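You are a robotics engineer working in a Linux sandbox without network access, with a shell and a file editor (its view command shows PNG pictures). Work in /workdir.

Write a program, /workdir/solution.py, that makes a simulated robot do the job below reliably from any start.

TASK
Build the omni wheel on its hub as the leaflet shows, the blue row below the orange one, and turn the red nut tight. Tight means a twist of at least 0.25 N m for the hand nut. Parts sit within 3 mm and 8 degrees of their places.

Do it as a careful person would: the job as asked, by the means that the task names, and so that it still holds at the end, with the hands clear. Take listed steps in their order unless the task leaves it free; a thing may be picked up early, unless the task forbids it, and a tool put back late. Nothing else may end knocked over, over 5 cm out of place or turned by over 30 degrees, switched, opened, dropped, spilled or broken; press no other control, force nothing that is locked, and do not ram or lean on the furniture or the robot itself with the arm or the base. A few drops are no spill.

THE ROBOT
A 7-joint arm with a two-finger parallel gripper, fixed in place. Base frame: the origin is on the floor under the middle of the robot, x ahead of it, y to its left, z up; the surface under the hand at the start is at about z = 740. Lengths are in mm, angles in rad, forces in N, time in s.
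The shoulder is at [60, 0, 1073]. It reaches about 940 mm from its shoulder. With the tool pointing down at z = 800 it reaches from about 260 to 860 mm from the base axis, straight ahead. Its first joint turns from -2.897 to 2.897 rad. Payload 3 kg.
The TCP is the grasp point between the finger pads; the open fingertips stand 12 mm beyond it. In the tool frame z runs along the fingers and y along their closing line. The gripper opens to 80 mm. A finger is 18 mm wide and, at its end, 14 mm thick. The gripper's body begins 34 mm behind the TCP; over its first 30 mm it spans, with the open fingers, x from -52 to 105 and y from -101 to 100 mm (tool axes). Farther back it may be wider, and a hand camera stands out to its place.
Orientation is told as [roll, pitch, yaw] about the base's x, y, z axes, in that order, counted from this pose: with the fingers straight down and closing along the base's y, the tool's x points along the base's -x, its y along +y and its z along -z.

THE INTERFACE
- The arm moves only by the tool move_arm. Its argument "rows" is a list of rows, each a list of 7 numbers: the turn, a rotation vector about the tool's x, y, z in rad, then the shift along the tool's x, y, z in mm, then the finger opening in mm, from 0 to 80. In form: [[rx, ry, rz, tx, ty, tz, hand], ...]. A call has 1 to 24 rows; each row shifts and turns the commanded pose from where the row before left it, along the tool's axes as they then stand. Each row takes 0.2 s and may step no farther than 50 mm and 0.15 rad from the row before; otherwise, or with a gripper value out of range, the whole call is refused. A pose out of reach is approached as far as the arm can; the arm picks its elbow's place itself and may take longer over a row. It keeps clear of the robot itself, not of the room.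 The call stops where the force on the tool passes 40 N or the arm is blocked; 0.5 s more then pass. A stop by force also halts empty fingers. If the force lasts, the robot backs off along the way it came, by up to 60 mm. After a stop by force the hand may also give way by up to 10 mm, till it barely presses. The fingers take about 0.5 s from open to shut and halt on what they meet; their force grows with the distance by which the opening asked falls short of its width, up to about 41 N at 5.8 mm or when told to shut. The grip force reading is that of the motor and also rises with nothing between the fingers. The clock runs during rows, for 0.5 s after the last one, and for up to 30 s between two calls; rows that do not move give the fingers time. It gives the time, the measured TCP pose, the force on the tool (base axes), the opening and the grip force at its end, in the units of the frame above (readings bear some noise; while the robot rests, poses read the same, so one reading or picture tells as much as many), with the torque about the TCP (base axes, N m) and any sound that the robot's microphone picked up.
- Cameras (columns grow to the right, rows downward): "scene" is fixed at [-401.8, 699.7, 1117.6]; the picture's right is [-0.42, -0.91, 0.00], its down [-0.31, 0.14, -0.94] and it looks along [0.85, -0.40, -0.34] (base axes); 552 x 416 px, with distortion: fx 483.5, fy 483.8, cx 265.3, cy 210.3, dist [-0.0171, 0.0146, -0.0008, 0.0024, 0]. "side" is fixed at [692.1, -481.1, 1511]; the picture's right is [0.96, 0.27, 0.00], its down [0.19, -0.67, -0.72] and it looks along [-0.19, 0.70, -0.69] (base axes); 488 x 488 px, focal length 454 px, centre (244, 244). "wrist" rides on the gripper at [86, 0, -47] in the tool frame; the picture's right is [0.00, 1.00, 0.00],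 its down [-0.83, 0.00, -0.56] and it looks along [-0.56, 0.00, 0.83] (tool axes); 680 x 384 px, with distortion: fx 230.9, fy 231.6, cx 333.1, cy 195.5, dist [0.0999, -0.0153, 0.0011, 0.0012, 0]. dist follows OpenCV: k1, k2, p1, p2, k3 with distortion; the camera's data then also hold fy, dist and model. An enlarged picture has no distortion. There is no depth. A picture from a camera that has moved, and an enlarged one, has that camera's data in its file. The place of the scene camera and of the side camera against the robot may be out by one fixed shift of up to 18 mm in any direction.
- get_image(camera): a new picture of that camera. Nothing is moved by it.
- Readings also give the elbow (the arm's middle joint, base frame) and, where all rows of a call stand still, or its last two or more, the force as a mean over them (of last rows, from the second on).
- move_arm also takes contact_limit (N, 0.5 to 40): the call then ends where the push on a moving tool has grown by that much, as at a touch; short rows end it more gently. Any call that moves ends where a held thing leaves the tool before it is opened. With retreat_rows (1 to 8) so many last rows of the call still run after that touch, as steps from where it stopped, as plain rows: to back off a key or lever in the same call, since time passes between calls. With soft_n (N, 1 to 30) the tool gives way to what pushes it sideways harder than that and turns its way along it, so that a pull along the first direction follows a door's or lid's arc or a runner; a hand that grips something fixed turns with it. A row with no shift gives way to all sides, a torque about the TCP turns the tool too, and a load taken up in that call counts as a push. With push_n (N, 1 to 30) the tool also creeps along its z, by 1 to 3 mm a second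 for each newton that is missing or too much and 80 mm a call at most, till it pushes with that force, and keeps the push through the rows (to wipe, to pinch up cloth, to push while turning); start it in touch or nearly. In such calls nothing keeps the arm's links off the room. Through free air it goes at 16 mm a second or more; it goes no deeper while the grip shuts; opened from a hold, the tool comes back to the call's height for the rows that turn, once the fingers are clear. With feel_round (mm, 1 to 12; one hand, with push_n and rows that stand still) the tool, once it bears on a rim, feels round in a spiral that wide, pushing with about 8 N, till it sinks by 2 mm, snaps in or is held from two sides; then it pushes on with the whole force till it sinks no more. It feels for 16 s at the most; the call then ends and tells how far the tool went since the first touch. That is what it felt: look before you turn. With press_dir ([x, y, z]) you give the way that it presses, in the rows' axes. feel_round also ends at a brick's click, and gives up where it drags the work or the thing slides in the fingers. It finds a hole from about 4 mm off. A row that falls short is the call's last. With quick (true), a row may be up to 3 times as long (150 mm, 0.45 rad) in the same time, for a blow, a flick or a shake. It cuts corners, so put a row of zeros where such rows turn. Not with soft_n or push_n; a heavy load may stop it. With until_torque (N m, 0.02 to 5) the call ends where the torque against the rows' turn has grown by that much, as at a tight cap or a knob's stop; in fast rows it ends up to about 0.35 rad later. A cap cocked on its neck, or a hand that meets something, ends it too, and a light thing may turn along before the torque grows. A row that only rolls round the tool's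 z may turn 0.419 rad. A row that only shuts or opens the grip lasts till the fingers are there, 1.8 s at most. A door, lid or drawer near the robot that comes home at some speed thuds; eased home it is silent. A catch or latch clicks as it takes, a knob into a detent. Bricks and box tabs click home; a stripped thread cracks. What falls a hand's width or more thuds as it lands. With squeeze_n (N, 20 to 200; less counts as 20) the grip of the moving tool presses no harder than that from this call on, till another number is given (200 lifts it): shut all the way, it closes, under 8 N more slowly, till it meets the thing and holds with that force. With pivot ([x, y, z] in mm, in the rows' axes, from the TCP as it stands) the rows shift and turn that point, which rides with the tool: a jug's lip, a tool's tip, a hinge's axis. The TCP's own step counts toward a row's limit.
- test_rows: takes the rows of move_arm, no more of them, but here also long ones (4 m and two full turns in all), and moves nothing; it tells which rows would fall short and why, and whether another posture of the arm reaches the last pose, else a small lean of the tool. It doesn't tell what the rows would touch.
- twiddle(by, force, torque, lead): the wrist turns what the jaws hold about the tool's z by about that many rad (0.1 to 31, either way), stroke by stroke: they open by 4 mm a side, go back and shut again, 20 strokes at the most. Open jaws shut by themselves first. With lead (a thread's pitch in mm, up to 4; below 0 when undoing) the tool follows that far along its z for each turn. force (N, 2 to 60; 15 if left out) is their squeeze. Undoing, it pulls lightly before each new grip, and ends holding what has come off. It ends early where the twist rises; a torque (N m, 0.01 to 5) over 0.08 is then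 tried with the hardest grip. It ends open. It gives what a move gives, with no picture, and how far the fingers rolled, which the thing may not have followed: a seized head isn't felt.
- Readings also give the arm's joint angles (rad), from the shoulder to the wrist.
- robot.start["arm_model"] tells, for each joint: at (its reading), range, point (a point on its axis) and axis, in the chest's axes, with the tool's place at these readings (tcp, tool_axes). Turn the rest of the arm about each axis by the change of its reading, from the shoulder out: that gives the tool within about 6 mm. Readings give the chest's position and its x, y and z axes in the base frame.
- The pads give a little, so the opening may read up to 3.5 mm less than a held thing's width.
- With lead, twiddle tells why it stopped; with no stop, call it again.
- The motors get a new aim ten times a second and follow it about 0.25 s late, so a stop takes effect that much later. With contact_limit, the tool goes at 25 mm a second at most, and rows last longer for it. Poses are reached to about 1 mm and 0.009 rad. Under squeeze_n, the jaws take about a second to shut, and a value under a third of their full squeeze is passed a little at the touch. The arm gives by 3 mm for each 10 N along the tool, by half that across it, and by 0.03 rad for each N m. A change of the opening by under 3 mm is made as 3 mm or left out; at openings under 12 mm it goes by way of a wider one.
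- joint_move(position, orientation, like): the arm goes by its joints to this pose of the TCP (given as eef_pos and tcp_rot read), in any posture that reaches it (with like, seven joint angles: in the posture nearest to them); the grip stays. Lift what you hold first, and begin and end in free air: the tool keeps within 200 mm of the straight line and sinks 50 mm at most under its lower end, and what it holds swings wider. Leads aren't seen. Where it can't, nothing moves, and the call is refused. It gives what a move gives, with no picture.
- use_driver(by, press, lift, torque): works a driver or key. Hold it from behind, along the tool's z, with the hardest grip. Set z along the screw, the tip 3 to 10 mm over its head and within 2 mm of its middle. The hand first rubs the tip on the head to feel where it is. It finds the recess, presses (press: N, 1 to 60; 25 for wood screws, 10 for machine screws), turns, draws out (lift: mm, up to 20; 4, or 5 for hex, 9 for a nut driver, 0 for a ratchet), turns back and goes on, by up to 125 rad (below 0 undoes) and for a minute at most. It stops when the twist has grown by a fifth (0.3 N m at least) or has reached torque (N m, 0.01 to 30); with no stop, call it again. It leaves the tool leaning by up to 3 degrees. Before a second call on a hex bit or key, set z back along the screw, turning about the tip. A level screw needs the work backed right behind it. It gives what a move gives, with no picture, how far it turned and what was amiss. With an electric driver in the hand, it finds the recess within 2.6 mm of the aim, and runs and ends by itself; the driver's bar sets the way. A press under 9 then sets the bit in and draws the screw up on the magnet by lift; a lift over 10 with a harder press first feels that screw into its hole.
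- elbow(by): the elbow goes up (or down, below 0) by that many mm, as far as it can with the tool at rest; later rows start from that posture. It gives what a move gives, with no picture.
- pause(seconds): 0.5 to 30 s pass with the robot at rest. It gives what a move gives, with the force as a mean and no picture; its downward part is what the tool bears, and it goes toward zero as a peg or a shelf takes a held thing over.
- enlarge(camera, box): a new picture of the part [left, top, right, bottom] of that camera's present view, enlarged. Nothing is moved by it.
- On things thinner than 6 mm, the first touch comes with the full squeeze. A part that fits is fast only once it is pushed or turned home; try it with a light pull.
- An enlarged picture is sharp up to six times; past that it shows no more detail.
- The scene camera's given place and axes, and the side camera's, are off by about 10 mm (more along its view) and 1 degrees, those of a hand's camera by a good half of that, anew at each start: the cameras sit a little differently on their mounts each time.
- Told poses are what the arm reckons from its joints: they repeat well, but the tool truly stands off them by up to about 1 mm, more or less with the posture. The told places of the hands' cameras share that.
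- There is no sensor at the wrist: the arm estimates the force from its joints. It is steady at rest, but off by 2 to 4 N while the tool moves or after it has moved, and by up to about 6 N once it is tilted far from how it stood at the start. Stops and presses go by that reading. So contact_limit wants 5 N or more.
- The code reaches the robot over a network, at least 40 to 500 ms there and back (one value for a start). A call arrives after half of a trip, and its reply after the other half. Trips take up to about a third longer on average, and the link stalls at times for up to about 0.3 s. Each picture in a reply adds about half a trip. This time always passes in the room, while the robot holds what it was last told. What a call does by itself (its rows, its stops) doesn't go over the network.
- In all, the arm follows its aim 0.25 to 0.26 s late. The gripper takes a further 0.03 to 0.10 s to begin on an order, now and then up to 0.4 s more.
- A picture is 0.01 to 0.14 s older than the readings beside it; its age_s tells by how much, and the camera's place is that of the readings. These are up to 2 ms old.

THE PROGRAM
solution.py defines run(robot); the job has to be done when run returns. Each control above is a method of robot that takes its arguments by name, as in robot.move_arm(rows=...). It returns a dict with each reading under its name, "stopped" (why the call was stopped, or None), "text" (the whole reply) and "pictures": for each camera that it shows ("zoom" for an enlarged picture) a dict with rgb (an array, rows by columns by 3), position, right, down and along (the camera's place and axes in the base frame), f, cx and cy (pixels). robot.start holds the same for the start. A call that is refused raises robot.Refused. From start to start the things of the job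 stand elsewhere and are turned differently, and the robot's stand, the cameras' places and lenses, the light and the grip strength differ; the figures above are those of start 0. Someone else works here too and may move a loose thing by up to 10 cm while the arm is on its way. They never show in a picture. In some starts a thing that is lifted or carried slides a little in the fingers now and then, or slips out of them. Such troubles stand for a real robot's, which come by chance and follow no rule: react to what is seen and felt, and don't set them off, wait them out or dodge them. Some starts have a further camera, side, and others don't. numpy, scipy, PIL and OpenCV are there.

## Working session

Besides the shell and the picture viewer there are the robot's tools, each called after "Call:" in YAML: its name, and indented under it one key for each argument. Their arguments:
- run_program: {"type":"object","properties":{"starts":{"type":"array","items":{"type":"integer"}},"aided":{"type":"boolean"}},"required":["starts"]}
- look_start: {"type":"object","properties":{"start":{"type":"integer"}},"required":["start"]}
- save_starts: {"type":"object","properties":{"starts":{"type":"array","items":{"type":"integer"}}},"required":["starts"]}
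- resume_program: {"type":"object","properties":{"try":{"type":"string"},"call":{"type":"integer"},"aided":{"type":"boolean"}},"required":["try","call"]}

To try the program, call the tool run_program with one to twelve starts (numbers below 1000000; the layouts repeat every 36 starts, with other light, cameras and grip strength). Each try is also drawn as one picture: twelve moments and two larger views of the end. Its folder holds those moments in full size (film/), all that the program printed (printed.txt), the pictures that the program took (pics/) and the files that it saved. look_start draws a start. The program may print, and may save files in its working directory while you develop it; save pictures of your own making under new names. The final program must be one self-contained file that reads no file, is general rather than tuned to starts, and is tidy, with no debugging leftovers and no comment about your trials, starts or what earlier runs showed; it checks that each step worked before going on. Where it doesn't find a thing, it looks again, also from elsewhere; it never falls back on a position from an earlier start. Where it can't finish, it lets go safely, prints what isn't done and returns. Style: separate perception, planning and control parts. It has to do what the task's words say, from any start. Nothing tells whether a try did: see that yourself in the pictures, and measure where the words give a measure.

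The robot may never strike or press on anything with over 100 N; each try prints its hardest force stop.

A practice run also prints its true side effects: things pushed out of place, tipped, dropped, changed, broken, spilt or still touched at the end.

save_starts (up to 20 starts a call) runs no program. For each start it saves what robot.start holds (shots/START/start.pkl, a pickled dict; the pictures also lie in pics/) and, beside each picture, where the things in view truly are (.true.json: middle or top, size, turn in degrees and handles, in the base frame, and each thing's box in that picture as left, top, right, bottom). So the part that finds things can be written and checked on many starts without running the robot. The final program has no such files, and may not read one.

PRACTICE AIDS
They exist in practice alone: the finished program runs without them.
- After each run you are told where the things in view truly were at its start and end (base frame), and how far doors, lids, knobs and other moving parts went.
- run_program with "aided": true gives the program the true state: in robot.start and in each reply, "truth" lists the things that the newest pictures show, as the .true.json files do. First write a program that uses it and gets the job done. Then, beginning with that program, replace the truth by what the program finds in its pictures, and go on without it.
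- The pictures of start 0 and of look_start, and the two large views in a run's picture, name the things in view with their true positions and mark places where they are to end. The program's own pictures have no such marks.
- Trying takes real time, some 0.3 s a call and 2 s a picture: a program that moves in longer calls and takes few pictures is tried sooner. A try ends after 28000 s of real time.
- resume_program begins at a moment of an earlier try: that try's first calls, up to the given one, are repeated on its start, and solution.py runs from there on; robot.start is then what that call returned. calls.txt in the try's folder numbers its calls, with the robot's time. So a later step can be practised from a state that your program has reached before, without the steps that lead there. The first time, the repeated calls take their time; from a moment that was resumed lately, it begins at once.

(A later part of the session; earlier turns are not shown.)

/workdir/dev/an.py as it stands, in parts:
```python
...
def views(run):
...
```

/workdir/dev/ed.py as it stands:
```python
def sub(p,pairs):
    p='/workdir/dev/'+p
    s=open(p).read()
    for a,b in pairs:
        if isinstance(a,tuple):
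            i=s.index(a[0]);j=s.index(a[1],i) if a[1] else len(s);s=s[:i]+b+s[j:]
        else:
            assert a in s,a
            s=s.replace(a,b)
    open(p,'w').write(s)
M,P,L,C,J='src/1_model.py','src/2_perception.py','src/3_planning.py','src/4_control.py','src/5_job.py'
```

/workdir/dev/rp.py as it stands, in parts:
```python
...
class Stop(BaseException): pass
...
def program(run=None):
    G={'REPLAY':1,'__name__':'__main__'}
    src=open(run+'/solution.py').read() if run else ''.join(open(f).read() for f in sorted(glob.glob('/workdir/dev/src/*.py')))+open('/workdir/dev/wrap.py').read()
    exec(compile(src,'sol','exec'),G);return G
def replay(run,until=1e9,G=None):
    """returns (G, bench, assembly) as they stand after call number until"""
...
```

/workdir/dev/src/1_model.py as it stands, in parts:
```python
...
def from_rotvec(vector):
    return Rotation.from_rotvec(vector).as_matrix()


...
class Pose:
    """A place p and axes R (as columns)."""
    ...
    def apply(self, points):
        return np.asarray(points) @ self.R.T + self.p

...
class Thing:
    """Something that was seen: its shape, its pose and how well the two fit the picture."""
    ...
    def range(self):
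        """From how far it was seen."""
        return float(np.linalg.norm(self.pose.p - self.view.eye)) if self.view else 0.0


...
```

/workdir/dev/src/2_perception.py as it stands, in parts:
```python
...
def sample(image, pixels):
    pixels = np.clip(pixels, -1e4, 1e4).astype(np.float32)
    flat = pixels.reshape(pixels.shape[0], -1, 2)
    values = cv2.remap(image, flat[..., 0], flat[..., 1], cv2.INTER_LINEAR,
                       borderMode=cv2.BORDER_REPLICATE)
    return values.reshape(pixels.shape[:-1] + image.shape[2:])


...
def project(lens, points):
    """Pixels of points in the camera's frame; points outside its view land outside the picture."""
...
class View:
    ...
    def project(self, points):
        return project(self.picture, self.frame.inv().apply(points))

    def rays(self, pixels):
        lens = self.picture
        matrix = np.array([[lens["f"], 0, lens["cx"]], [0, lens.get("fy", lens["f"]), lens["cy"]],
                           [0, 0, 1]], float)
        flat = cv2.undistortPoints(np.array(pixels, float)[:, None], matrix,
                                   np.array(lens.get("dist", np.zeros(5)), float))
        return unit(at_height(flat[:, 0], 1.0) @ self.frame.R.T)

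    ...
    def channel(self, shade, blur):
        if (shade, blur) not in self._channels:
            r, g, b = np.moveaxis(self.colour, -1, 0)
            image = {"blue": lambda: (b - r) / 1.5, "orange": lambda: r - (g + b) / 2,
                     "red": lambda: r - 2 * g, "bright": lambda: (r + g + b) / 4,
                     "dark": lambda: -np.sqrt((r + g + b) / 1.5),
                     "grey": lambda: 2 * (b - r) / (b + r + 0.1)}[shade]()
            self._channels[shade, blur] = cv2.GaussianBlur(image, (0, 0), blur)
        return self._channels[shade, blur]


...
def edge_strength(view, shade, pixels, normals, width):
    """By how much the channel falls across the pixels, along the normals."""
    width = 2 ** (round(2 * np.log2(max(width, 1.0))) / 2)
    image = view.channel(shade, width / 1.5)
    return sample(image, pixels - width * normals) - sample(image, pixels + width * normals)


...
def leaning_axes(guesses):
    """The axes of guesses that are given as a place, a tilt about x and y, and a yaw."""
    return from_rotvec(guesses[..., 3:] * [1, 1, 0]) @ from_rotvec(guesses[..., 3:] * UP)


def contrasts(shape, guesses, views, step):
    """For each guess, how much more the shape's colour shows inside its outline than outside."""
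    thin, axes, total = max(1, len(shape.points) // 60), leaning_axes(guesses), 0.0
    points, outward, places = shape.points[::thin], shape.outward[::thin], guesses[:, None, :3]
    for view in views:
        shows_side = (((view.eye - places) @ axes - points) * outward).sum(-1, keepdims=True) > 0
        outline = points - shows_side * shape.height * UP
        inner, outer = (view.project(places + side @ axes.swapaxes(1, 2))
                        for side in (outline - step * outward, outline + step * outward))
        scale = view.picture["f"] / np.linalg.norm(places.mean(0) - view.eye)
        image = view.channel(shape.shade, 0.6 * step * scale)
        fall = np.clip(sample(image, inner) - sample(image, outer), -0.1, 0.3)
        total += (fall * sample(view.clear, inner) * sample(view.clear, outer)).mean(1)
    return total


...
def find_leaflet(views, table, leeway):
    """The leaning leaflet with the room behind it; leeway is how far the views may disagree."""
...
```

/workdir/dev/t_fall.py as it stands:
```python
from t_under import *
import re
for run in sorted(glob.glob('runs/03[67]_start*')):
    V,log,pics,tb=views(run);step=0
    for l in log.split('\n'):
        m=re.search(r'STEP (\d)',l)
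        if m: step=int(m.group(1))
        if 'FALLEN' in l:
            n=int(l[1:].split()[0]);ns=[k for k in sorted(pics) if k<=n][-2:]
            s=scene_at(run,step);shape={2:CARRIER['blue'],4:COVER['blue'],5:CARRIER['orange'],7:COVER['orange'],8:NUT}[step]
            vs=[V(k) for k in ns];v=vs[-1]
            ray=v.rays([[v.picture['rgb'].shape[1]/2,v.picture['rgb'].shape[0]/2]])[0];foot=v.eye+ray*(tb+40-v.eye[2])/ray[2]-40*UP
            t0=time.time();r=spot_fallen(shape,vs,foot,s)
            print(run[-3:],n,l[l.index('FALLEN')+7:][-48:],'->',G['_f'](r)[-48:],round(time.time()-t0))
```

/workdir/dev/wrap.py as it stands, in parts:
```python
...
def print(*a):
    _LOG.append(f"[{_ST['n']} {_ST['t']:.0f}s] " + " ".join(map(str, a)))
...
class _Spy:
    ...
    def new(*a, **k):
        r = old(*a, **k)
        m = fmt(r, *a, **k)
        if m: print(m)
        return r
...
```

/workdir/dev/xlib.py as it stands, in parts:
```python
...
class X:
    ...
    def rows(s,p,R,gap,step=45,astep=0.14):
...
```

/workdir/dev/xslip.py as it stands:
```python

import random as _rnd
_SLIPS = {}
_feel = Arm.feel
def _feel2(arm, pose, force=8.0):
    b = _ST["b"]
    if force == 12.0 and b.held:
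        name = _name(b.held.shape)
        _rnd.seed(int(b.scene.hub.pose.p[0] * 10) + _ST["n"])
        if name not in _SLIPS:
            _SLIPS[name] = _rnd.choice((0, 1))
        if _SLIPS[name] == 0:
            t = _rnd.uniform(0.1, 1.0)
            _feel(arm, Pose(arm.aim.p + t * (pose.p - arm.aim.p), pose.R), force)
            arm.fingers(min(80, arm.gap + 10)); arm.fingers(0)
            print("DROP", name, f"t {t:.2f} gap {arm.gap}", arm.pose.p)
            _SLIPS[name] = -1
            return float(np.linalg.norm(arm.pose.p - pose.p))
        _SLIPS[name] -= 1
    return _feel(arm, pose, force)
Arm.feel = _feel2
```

```bash
cd /workdir && grep -n "def sample" -A14 dev/src/2_perception.py; grep -n "def project" -A14 dev/src/2_perception.py | head -18; grep -n "def find_leaflet" -B32 -A48 dev/src/2_perception.py; grep -n "\.channel(" dev/src/*.py | cut -c1-170
```

```text
11:def sample(image, pixels):
12-    pixels = np.clip(pixels, -1e4, 1e4).astype(np.float32)
13-    flat = pixels.reshape(pixels.shape[0], -1, 2)
14-    values = cv2.remap(image, flat[..., 0], flat[..., 1], cv2.INTER_LINEAR,
15-                       borderMode=cv2.BORDER_REPLICATE)
16-    return values.reshape(pixels.shape[:-1] + image.shape[2:])
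17-
18-
19-def told_frame(picture):
20-    axes = np.array([picture["right"], picture["down"], picture["along"]], float).T
21-    return Pose(picture["position"], Rotation.from_matrix(axes).as_matrix())
22-
23-
24-def project(lens, points):
25-    """Pixels of points in the camera's frame; points outside its view land outside the picture."""
24:def project(lens, points):
25-    """Pixels of points in the camera's frame; points outside its view land outside the picture."""
26-    x, y = np.moveaxis(points[..., :2] / np.maximum(points[..., 2:], 1e-3), -1, 0)
27-    k1, k2, p1, p2 = lens.get("dist", np.zeros(4))[:4]
28-    r2 = np.minimum(x * x + y * y, 4.0)
29-    gain = 1 + k1 * r2 + k2 * r2 * r2
30-    x, y = np.clip(x, -20, 20), np.clip(y, -20, 20)
31-    u = x * gain + 2 * p1 * x * y + p2 * (r2 + 2 * x * x)
32-    v = y * gain + p1 * (r2 + 2 * y * y) + 2 * p2 * x * y
33-    return np.stack([u * lens["f"] + lens["cx"], v * lens.get("fy", lens["f"]) + lens["cy"]], -1)
34-
35-
36-class Camera:
37-    """The wrist camera: its lens, its told mount, the error of that, and the table's colour."""
38-
--
79:    def project(self, points):
80-        return project(self.picture, self.frame.inv().apply(points))
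777-                          interpolation=cv2.INTER_CUBIC)
778-        mask = cv2.resize(np.uint8(view.clear), None, fx=2, fy=2)
779-        marks, codes = sift.detectAndCompute(grey, mask)
780-        if len(marks) > 1:
781-            pixels = [np.array(mark.pt) / 2 - 0.25 for mark in marks]
782-            features.append((view.eye, view.rays(pixels), codes))
783-    for (eye_a, rays_a, codes_a), (eye_b, rays_b, codes_b) in itertools.combinations(features, 2):
784-        for best, second in cv2.BFMatcher().knnMatch(codes_a, codes_b, k=2):
785-            a, b = rays_a[best.queryIdx], rays_b[best.trainIdx]
786-            if best.distance < 0.8 * second.distance and a @ b < 0.985:
787-                s, t = np.linalg.lstsq(np.c_[a, -b], eye_b - eye_a, rcond=None)[0]
788-                if min(s, t) > 150 and np.linalg.norm(eye_a + s * a - eye_b - t * b) < leeway:
789-                    points.append((eye_a + s * a + eye_b + t * b) / 2)
790-    return np.array([p for p in points if table + 25 < p[2] < table + 300]).reshape(-1, 3)
791-
792-
793-def leaflet_edge(views, foot, across, slope, printed):
794-    """How far across from foot the leaflet begins. printed: how far across marks were found."""
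795-    marks = np.arange(-LEAFLET_WIDTH, LEAFLET_WIDTH, 4.0)
796-    band = foot + marks[:, None, None] * across + np.arange(10, 100, 6)[:, None] * slope
797-    r, _, b = np.moveaxis([sample(view.colour, view.project(band)) + 0.02 for view in views], -1, 0)
798-    tint, shown = (b - r) / (b + r), np.array([view.shows(band) for view in views])
799-    first, last = np.percentile(printed, [5, 95])
800-    inner = tint[shown & ((marks > first) & (marks < last))[:, None]]
801-    paper = max(0.03, np.percentile(inner, 60)) if len(inner) else 0.1    # bluer than the table
802-    board = np.where(tint < -0.15, 1, 2 * ramp(tint, 0.25 * paper, 0.75 * paper) - 1) * shown
803-    scores = np.convolve(board.mean((0, 2)), np.ones(int(LEAFLET_WIDTH / 4)), "valid")
804-    lefts = marks[:len(scores)]
805-    left_out = np.maximum(lefts - first, 0) + np.maximum(last - lefts - LEAFLET_WIDTH, 0)
806-    return lefts[np.argmax(scores - left_out)]
807-
808-
809:def find_leaflet(views, table, leeway):
810-    """The leaning leaflet with the room behind it; leeway is how far the views may disagree."""
811-    points = print_points(views, table, leeway)
812-    if len(points) < 12:
813-        return None
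814-    triples = points[np.random.default_rng(0).integers(len(points), size=(1500, 3))]
815-    normals = unit(np.cross(triples[:, 1] - triples[:, 0], triples[:, 2] - triples[:, 0]))
816-    near = np.abs(normals @ points.T - (normals * triples[:, 0]).sum(1)[:, None]) < leeway
817-    near &= np.abs(np.abs(normals[:, 2:]) - 0.5) < 0.25
818-    board = points[near[np.argmax(near.sum(1))]]
819-    if len(board) < 12:
820-        return None
821-    middle = board.mean(0)
822-    normal = np.linalg.svd(board - middle, full_matrices=False)[2][2]
823-    across = unit(np.cross(UP, normal))
824-    slope = np.cross(normal, across)
825-    slope /= slope[2]
826-    foot = middle - slope * (middle[2] - table)
827-    left = leaflet_edge(views, foot, across, slope, (board - foot) @ across)
828-    profile = [foot, foot + slope * LEAFLET_HEIGHT, foot + slope * LEAFLET_HEIGHT * [1.1, 1.1, 0]]
829-    return Solid(np.array([corner + end * across for corner in profile
830-                           for end in (left - 2 * leeway, left + LEAFLET_WIDTH + 2 * leeway)]))
dev/src/2_perception.py:147:    image = view.channel(shade, width / 1.5)
dev/src/2_perception.py:257:        values = sample(thing.view.channel("bright", 0.7), thing.view.project(points))
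dev/src/2_perception.py:452:        image = view.channel(shape.shade, 0.6 * step * scale)
dev/src/2_perception.py:542:    light = sample(view.channel("bright", 0.7), view.project(points)) * view.shows(points)
dev/src/2_perception.py:551:    light = -sample(view.channel("dark", 0.6), view.project(points))
```

```bash
cd /workdir && sed -n 130,215p dev/src/2_perception.py; grep -n "def sight_plate" -A22 dev/src/2_perception.py; grep -n "def locate_held" -A20 dev/src/2_perception.py; sed -n 769,780p dev/src/2_perception.py
```

```text
def trace(shape, pose, view):
    """The outline's points, pixels, normals in the picture and pixel motion per mm along these."""
    local, tangents, outward, side = shape.contour(pose.inv().apply(view.eye))
    points = pose.apply(local)
    pixels = view.project(points)
    jacobian = np.stack([view.project(points + 0.01 * e) - pixels for e in np.eye(3)], -1) / 0.01
    run = np.einsum("nij,nj->ni", jacobian, tangents @ pose.R.T)
    normals = unit(run[:, ::-1] * [1, -1])
    slope = np.einsum("ni,nij->nj", normals, jacobian)
    sign = np.sign((slope * (outward @ pose.R.T)).sum(1, keepdims=True))
    keep = (sample(view.clear, pixels) > 0.99) & (sign[:, 0] != 0)
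    return local[keep], pixels[keep], (normals * sign)[keep], (slope * sign)[keep], side[keep]


def edge_strength(view, shade, pixels, normals, width):
    """By how much the channel falls across the pixels, along the normals."""
    width = 2 ** (round(2 * np.log2(max(width, 1.0))) / 2)
    image = view.channel(shade, width / 1.5)
    return sample(image, pixels - width * normals) - sample(image, pixels + width * normals)


@dataclass
class Matches:
    """Outline points (shape's frame), each with the plane of sight in which its edge was seen."""
    points: np.ndarray
    normals: np.ndarray
    offsets: np.ndarray
    sought: int
    pixel: float

    def misses(self, pose):
        return (pose.apply(self.points) * self.normals).sum(1) - self.offsets


def match_edges(shape, pose, view, reach):
    """Seeks the edge for each outline point, up to reach mm to either side."""
    local, pixels, normals, slope, side = trace(shape, pose, view)
    scale = np.linalg.norm(slope, axis=1)
    pixel = 1 / np.median(scale) if len(scale) else 1.0
    reach = max(reach, 2.5 * pixel)
    keep = (side < 0.8 * pixel) | (side > 1.2 * reach)    # else the side's foot could be mistaken
    if keep.sum() < 8:
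        return Matches(np.zeros((0, 3)), np.zeros((0, 3)), np.zeros(0), 0, pixel)
    local, pixels, normals, slope, scale = (a[keep] for a in (local, pixels, normals, slope, scale))
    glossy = shape is ROLLER and pixel < 0.25   # from close by, its rim may outshine what is behind
    width = min(reach / pixel / 4, 2.8 if glossy else np.inf)
    count = round(3 * reach / pixel / width)
    steps = np.linspace(-1, 1, 2 * count + 1)
    track = pixels[:, None] + steps[:, None] * reach / pixel * normals[:, None]
    strength = edge_strength(view, shape.shade, track, normals[:, None], width)
    strength = np.maximum(strength, -0.7 * strength) if glossy else strength
    best = 1 + np.argmax((strength * (1 - 0.4 * steps ** 2))[:, 1:-1], 1)
    rows = np.arange(len(best))
    before, peak, after = (strength[rows, best + i] for i in (-1, 0, 1))
    fine = np.clip(0.5 * (before - after) / np.minimum(before - 2 * peak + after, -1e-9), -1, 1)
    shift = (steps[best] + fine / count) * reach / pixel / scale
    found = (peak > 0.04) & (peak > 1.25 * strength.min(1)) & (np.abs(fine) < 1)
    found &= sample(view.clear, track[rows, best]) > 0.99
    planes = unit(slope)
    offsets = (pose.apply(local) * planes).sum(1) + shift
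    return Matches(local[found], planes[found], offsets[found], len(best), pixel)


def fit_pose(shape, guess, views, spread, reaches=(2.5, 1.2, 0.6), start=None):
    """Fits the shape to the views. spread: how far the pose may be from guess, in guess's axes."""
    pose, prior = start or guess, np.kron(np.eye(2), guess.R.T) / np.reshape(spread, (6, 1))
    for reach in reaches:
        matches = [match_edges(shape, pose, view, reach) for view in views]
        for _ in range(5):
            normal = prior.T @ prior
            pull = normal @ np.r_[pose.p - guess.p, to_rotvec(pose.R @ guess.R.T)]
            for match in matches:
                miss = match.misses(pose)
                weight = 1 / (1 + (miss / max(reach / 2.5, match.pixel)) ** 2) ** 2
                weight *= 40 / max(match.sought, 40) / max(0.08, 0.4 * match.pixel) ** 2
                rows = np.c_[match.normals, np.cross(match.points @ pose.R.T, match.normals)]
                normal = normal + rows.T @ (rows * weight[:, None])
                pull = pull + rows.T @ (miss * weight)
            step = -np.linalg.solve(normal, pull)
            pose = Pose(pose.p + step[:3], from_rotvec(step[3:]) @ pose.R)
    leeway = min(0.45, 0.6 * reaches[-1] + 0.1)
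    quality = min((np.abs(match.misses(pose)) < max(leeway, 0.8 * match.pixel)).sum()
                  / max(match.sought, shape.least_seen) for match in matches)
    return Thing(shape, pose, float(quality), views[-1])


293:def sight_plate(closeups):
294-    """Exact sightings of one plate before calibration, from pairs of rough plate and view."""
295-    colour, spread = closeups[0][0].shape.shade, (15, 15, 15, 0.02, 0.02, 0.2)
296-    fits = {CARRIER[colour]: [], COVER[colour]: []}
297-    for (rough, view), shape in itertools.product(closeups, fits):
298-        turns = np.round((closeups[0][0].pose.yaw - rough.pose.yaw) / SECTOR)
299-        guess = rough.pose.turned("z", turns * SECTOR)
300-        start = search_pose(shape, guess, view, (18, 18, 24, 0, 0, 0.08), 3.0).pose
301-        fits[shape].append(fit_pose(shape, guess, [view], spread, (4, 2.5, 1.2, 0.6), start))
302-    slotted = np.mean([has_slots(thing) for thing in fits[CARRIER[colour]]]) > 0.5
303-    return [thing for thing in fits[(CARRIER if slotted else COVER)[colour]] if thing.quality > 0.5]
304-
305-
306-def table_colour(views, plates):
307-    """The median colour of the table round the plates."""
308-    colours = []
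309-    for view, thing in itertools.product(views, plates):
310-        ring = thing.pose.apply(at_height(regular(40, PLATE_RADIUS + 30), 0.0))
311-        colours += list(sample(view.picture["rgb"], view.project(ring))[view.shows(ring)])
312-    return np.median(colours, 0)
313-
314-
315-# ---- Rough places: outlines are matched to a map of colours, drawn as from above ----
703:def locate_held(held, view):
704-    """Where the thing in the fingers is now, in the tool's frame.
705-
706-    It may have slid along the pads, and turned about the line along which they close.
707-    """
708-    shape, spread, reaches = held.shape, (4, 4, 4, 0.03, 0.03, 0.03), (2.5, 1.5, 0.8, 0.5)
709-    if shape is ROLLER:
710-        shape, spread, reaches = HELD_ROLLER, (0.6, 0.5, 4, 0.01, 0.1, 0.01), (1.5, 0.8, 0.4, 0.15)
711-    best = fit_pose(shape, view.tool @ held.pose, [view], spread, reaches)
712-    for turn in both_ways(0, 4, 8, 12, 16, 20, 25, 30, 36):
713-        if best.quality > 0.92:
714-            break
715-        guess = view.tool @ Pose(held.pose.p, rot("y", turn * DEG) @ held.pose.R)
716-        across = np.abs(held.pose.R[1]) > 0.9
717-        start = search_pose(shape, guess, view, [*np.where(across, 0, 9), 0, 0, 0], 1.0).pose
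718-        found = fit_pose(shape, start, [view], spread, reaches)
719-        best = found if found.quality > best.quality + 0.05 else best
720-    return Thing(held.shape, view.tool.inv() @ best.pose, best.quality, view)
721-
722-
723-# ---- The fixtures: the hub in its base, the rack and the leaflet ----
            rack.become(found)


def print_points(views, table, leeway):
    """Points above the table, found as marks that look the same in two of the views."""
    sift, features, points = cv2.SIFT_create(contrastThreshold=0.02), [], []
    for view in views:
        grey = cv2.resize(cv2.cvtColor(view.picture["rgb"], cv2.COLOR_RGB2GRAY), None, fx=2, fy=2,
                          interpolation=cv2.INTER_CUBIC)
        mask = cv2.resize(np.uint8(view.clear), None, fx=2, fy=2)
        marks, codes = sift.detectAndCompute(grey, mask)
        if len(marks) > 1:
```

```bash
cd /workdir && sed -n 216,250p dev/src/2_perception.py; python -c "
import cv2,os;print(cv2.__version__,cv2.getNumThreads(),os.cpu_count())"
```

```text
def search_pose(shape, guess, view, spans, step):
    """The shape where it has the best contrast, on a grid of shifts and turns in guess's axes."""
    local, _, normals, slope, _ = trace(shape, guess, view)
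    if len(local) < 8:
        return Thing(shape, guess)
    thin = max(1, len(local) // (30 if shape is ROLLER else 70))
    share = min(1.0, len(local) / shape.least_seen)
    local, normals = local[::thin], normals[::thin]
    sizes = np.r_[[step] * 3, [step / shape.radius] * 3]
    counts = np.ceil(np.array(spans) / sizes).astype(int)
    grid = np.mgrid[tuple(slice(-n, n + 1) for n in counts)].reshape(6, -1).T * sizes
    turns = from_rotvec(grid[:, 3:])
    pixels = view.project(guess.apply(local @ turns.transpose(0, 2, 1) + grid[:, None, :3]))
    width = 0.8 * step * np.median(np.linalg.norm(slope, axis=1))
    strength = np.clip(edge_strength(view, shape.shade, pixels, normals, width), -0.1, 0.45)
    contrast = (strength * sample(view.clear, pixels)).mean(1) * share
    best = np.argmax(contrast)
    return Thing(shape, guess @ Pose(grid[best, :3], turns[best]), float(contrast[best]), view)


def on_table(shift=10.0, lift=0.5, turn=0.3):
    """The spread of a thing that lies flat."""
    return shift, shift, lift, 0.002, 0.002, turn


ANY_ROLLER_POSE = 10.0, 10.0, 5.0, 0.01, 0.15, 0.3


def upright(roller_pose, up=UP):
    """The same roller, rolled about its axle until its z axis is nearest to up."""
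    axle = roller_pose.R[:, 0]
    side = unit(np.cross(up, axle))
    return Pose(roller_pose.p, np.c_[axle, side, np.cross(axle, side)])


4.12.0 2 2
```

```bash
cd /workdir && cat > dev/e62.py <<'E'
from ed import *
sub(P,[('''def told_frame(picture):''','''def in_batches(function, rows, size=1000):
    """The function's values for all rows, worked out a batch at a time to spare memory."""
    return np.concatenate([function(rows[i:i + size]) for i in range(0, len(rows), size)])


def told_frame(picture):'''),
('''            self._channels[shade, blur] = cv2.GaussianBlur(image, (0, 0), blur)
''','''            for stale in list(self._channels)[:-2]:
                del self._channels[stale]
            self._channels[shade, blur] = cv2.GaussianBlur(image, (0, 0), blur)
'''),
('''    turns = from_rotvec(grid[:, 3:])
    pixels = view.project(guess.apply(local @ turns.transpose(0, 2, 1) + grid[:, None, :3]))
    width = 0.8 * step * np.median(np.linalg.norm(slope, axis=1))
    strength = np.clip(edge_strength(view, shape.shade, pixels, normals, width), -0.1, 0.45)
    contrast = (strength * sample(view.clear, pixels)).mean(1) * share
    best = np.argmax(contrast)
    return Thing(shape, guess @ Pose(grid[best, :3], turns[best]), float(contrast[best]), view)
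''','''    width = 0.8 * step * np.median(np.linalg.norm(slope, axis=1))

    def contrast_at(moves):
        turned = local @ from_rotvec(moves[:, 3:]).transpose(0, 2, 1)
        pixels = view.project(guess.apply(turned + moves[:, None, :3]))
        strength = np.clip(edge_strength(view, shape.shade, pixels, normals, width), -0.1, 0.45)
        return (strength * sample(view.clear, pixels)).mean(1) * share

    contrast = in_batches(contrast_at, grid)
    best = grid[np.argmax(contrast)]
    return Thing(shape, guess @ Pose(best[:3], from_rotvec(best[3:])), float(contrast.max()), view)
'''),
('''    thin, axes, total = max(1, len(shape.points) // 60), leaning_axes(guesses), 0.0
    points, outward, places = shape.points[::thin], shape.outward[::thin], guesses[:, None, :3]
    for view in views:
''','''    thin, middle = max(1, len(shape.points) // 60), guesses[:, :3].mean(0)
    points, outward = shape.points[::thin], shape.outward[::thin]

    def contrast_in(view, some):
        axes, places = leaning_axes(some), some[:, None, :3]
'''),
('''np.linalg.norm(places.mean(0) - view.eye)''','''np.linalg.norm(middle - view.eye)'''),
('''        total += (fall * sample(view.clear, inner) * sample(view.clear, outer)).mean(1)
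    return total
''','''        return (fall * sample(view.clear, inner) * sample(view.clear, outer)).mean(1)

    return sum(in_batches(functools.partial(contrast_in, view), guesses) for view in views)
''')])
E
cd dev && python e62.py && cd .. && awk 'length>100' dev/src/*.py | wc -l; (time python dev/t_mem2.py runs/041_start354 dev/xslip.py) 2>&1 | head -5 & 
cd /workdir; sed -i "s#runs/03\[67\]_start\*#runs/037_start33*#" dev/t_fall.py; sleep 2; /usr/bin/time -v python dev/t_fall.py 2>&1 | grep -E "^33|Maximum res" || python dev/t_fall.py; wait
```

```text
0
336 434 ier [416.4 536.2 768.4] yaw 3.7 tilt 21.8 q 0.88 ->  [416.37 536.21 768.37] yaw 3.7 tilt 21.8 q 0.89 3
336 721 None -> [384.15 506.64 779.83] yaw 41.9 tilt 32.1 q 0.85 8
336 798 None -> 384.07 506.75 779.75] yaw -15.1 tilt 32.0 q 0.80 8
337 447 er [434.7 378.  809.4] yaw -15.3 tilt 9.4 q 0.73 -> [434.71 377.98 809.41] yaw -15.3 tilt 9.4 q 0.74 3
337 723 r [424.7 394.1 832.7] yaw -10.8 tilt 21.3 q 0.73 -> 424.67 394.11 832.66] yaw -10.8 tilt 21.3 q 0.75 2
337 818 nut [453.3 342.8 820.7] yaw 6.2 tilt 2.7 q 0.62 -> [452.88 343.85 819.13] yaw -23.3 tilt 2.6 q 0.55 14
0 99 views 0 channels 0; 100 327 views 12 channels 36; 200 327 views 13 channels 39; 300 305 views 11 channels 33; 400 324 views 15 channels 45; 500 324 views 11 channels 33; 600 325 views 9 channels 27; end (325, 325) ['[641 968s] The wheel is built and its nut is tight.', '[642 970s] cpu 93']
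{'plates_in': (34, 254), 'table_colour': (0, 129), 'sight_plate': (20, 260), 'calibrate': (10, 260), 'find_leaflet': (259, 464), 'spot_base': (49, 315), 'spot_rack': (0, 285), 'locate_hub': (0, 285), 'update_scene': (52, 349), 'locate': (0, 327), 'locate_held': (8, 327), 'locate_on_hub': (0, 327), 'is_seated': (0, 327), 'spot_strays': (5, 327)}

real	1m32.145s
user	1m32.111s
```

```bash
cd /workdir && cp -r dev/src dev/src_bak32 && cat > dev/e63.py <<'E'
from ed import *
sub(P,[('''def print_points(views, table, leeway):
    """Points above the table, found as marks that look the same in two of the views."""
    sift, features, points = cv2.SIFT_create(contrastThreshold=0.02), [], []
    for view in views:
        grey = cv2.resize(cv2.cvtColor(view.picture["rgb"], cv2.COLOR_RGB2GRAY), None, fx=2, fy=2,
                          interpolation=cv2.INTER_CUBIC)
        mask = cv2.resize(np.uint8(view.clear), None, fx=2, fy=2)
        marks, codes = sift.detectAndCompute(grey, mask)
        if len(marks) > 1:
            pixels = [np.array(mark.pt) / 2 - 0.25 for mark in marks]
            features.append((view.eye, view.rays(pixels), codes))
''','''def marks_in(view, width=352, overlap=64):
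    """The pixel and the SIFT code of each mark in the view, strip by strip to spare memory."""
    sift = cv2.SIFT_create(contrastThreshold=0.02)
    grey = cv2.resize(cv2.cvtColor(view.picture["rgb"], cv2.COLOR_RGB2GRAY), None, fx=2, fy=2,
                      interpolation=cv2.INTER_CUBIC)
    mask = cv2.resize(np.uint8(view.clear), None, fx=2, fy=2)
    for left in range(0, grey.shape[1], width):
        strip = slice(max(0, left - overlap), left + width + overlap)
        marks, codes = sift.detectAndCompute(grey[:, strip], mask[:, strip])
        for i, mark in enumerate(marks):
            pixel = np.add(mark.pt, [strip.start, 0])
            if left <= pixel[0] < left + width:
                yield pixel / 2 - 0.25, codes[i]


def print_points(views, table, leeway):
    """Points above the table, found as marks that look the same in two of the views."""
    features, points = [], []
    for view in views:
        marks = list(marks_in(view))
        if len(marks) > 1:
            pixels, codes = zip(*marks)
            features.append((view.eye, view.rays(pixels), np.array(codes)))
''')])
E
cd dev && python e63.py && cd .. && awk 'length>100' dev/src/*.py | wc -l && python dev/t_mem3.py runs/041_start354 | cut -c1-60 && cat > dev/t_leaf.py <<'E'
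import sys;sys.path.insert(0,'/workdir/dev')
from rp import *
O={'REPLAY':1,'__name__':'old'};exec(''.join(open(f).read() for f in sorted(glob.glob('/workdir/dev/src_bak32/*.py'))).replace('@dataclass','@dataclass'),O) if False else None
import types
m=types.ModuleType('old');sys.modules['old']=m;exec(''.join(open(f).read() for f in sorted(glob.glob('/workdir/dev/src_bak32/*.py'))),m.__dict__)
for run in sys.argv[1:]:
    G=program();new=G['find_leaflet'];out=[]
    def both(views,table,leeway):
        a=m.find_leaflet(views,table,leeway);b=new(views,table,leeway)
        out.append('none' if a is None or b is None else f"{np.abs(a.corners-b.corners).max():.1f}")
        if leeway==4.0: raise Stop()
        return a
    G['find_leaflet']=both;replay(run,G=G);print(run[5:],out,end='; ',flush=True)
E
(python dev/t_leaf.py runs/029_start32[4-9] runs/029_start33[0-2] > /tmp/a.txt 2>&1 &  python dev/t_leaf.py runs/029_start33[3-5] runs/037_start34* runs/041_start3[46]5 runs/041_start349 > /tmp/b.txt 2>&1; wait); cat /tmp/a.txt /tmp/b.txt
```

```text
0
25 (163, 179, 106) 11 
26 (211, 252, 150) 9 
45 (216, 252, 155) 14 
46 (240, 284, 178) 14 
60 (275, 304, 213) 13 
100 (282, 304, 220) 12 [(384, 680), (384, 680), (384, 680), 
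gc (282, 304, 220)
trim (196, 304, 134)
029_start324 ['0.2', '0.5']; 029_start325 ['0.9', '0.4']; 029_start326 ['0.5', '0.7']; 029_start327 ['2.2', '2.6']; 029_start328 ['0.3', '0.7']; 029_start329 ['1.0', '0.4']; 029_start330 ['1.8', '1.2']; 029_start331 ['1.0', '0.3']; 029_start332 ['0.2', '322.5']; 029_start333 ['3.8', '1.4']; 029_start334 ['0.5', '0.7']; 029_start335 ['3.6', '2.5']; 037_start340 ['0.2', '1.9']; 037_start342 ['2.3', '2.3']; 037_start343 ['0.2', '1.3']; 037_start344 ['0.0', '1.7']; 041_start345 ['1.5', '0.7']; 041_start349 ['0.0', '3.7', '0.1']; 
```

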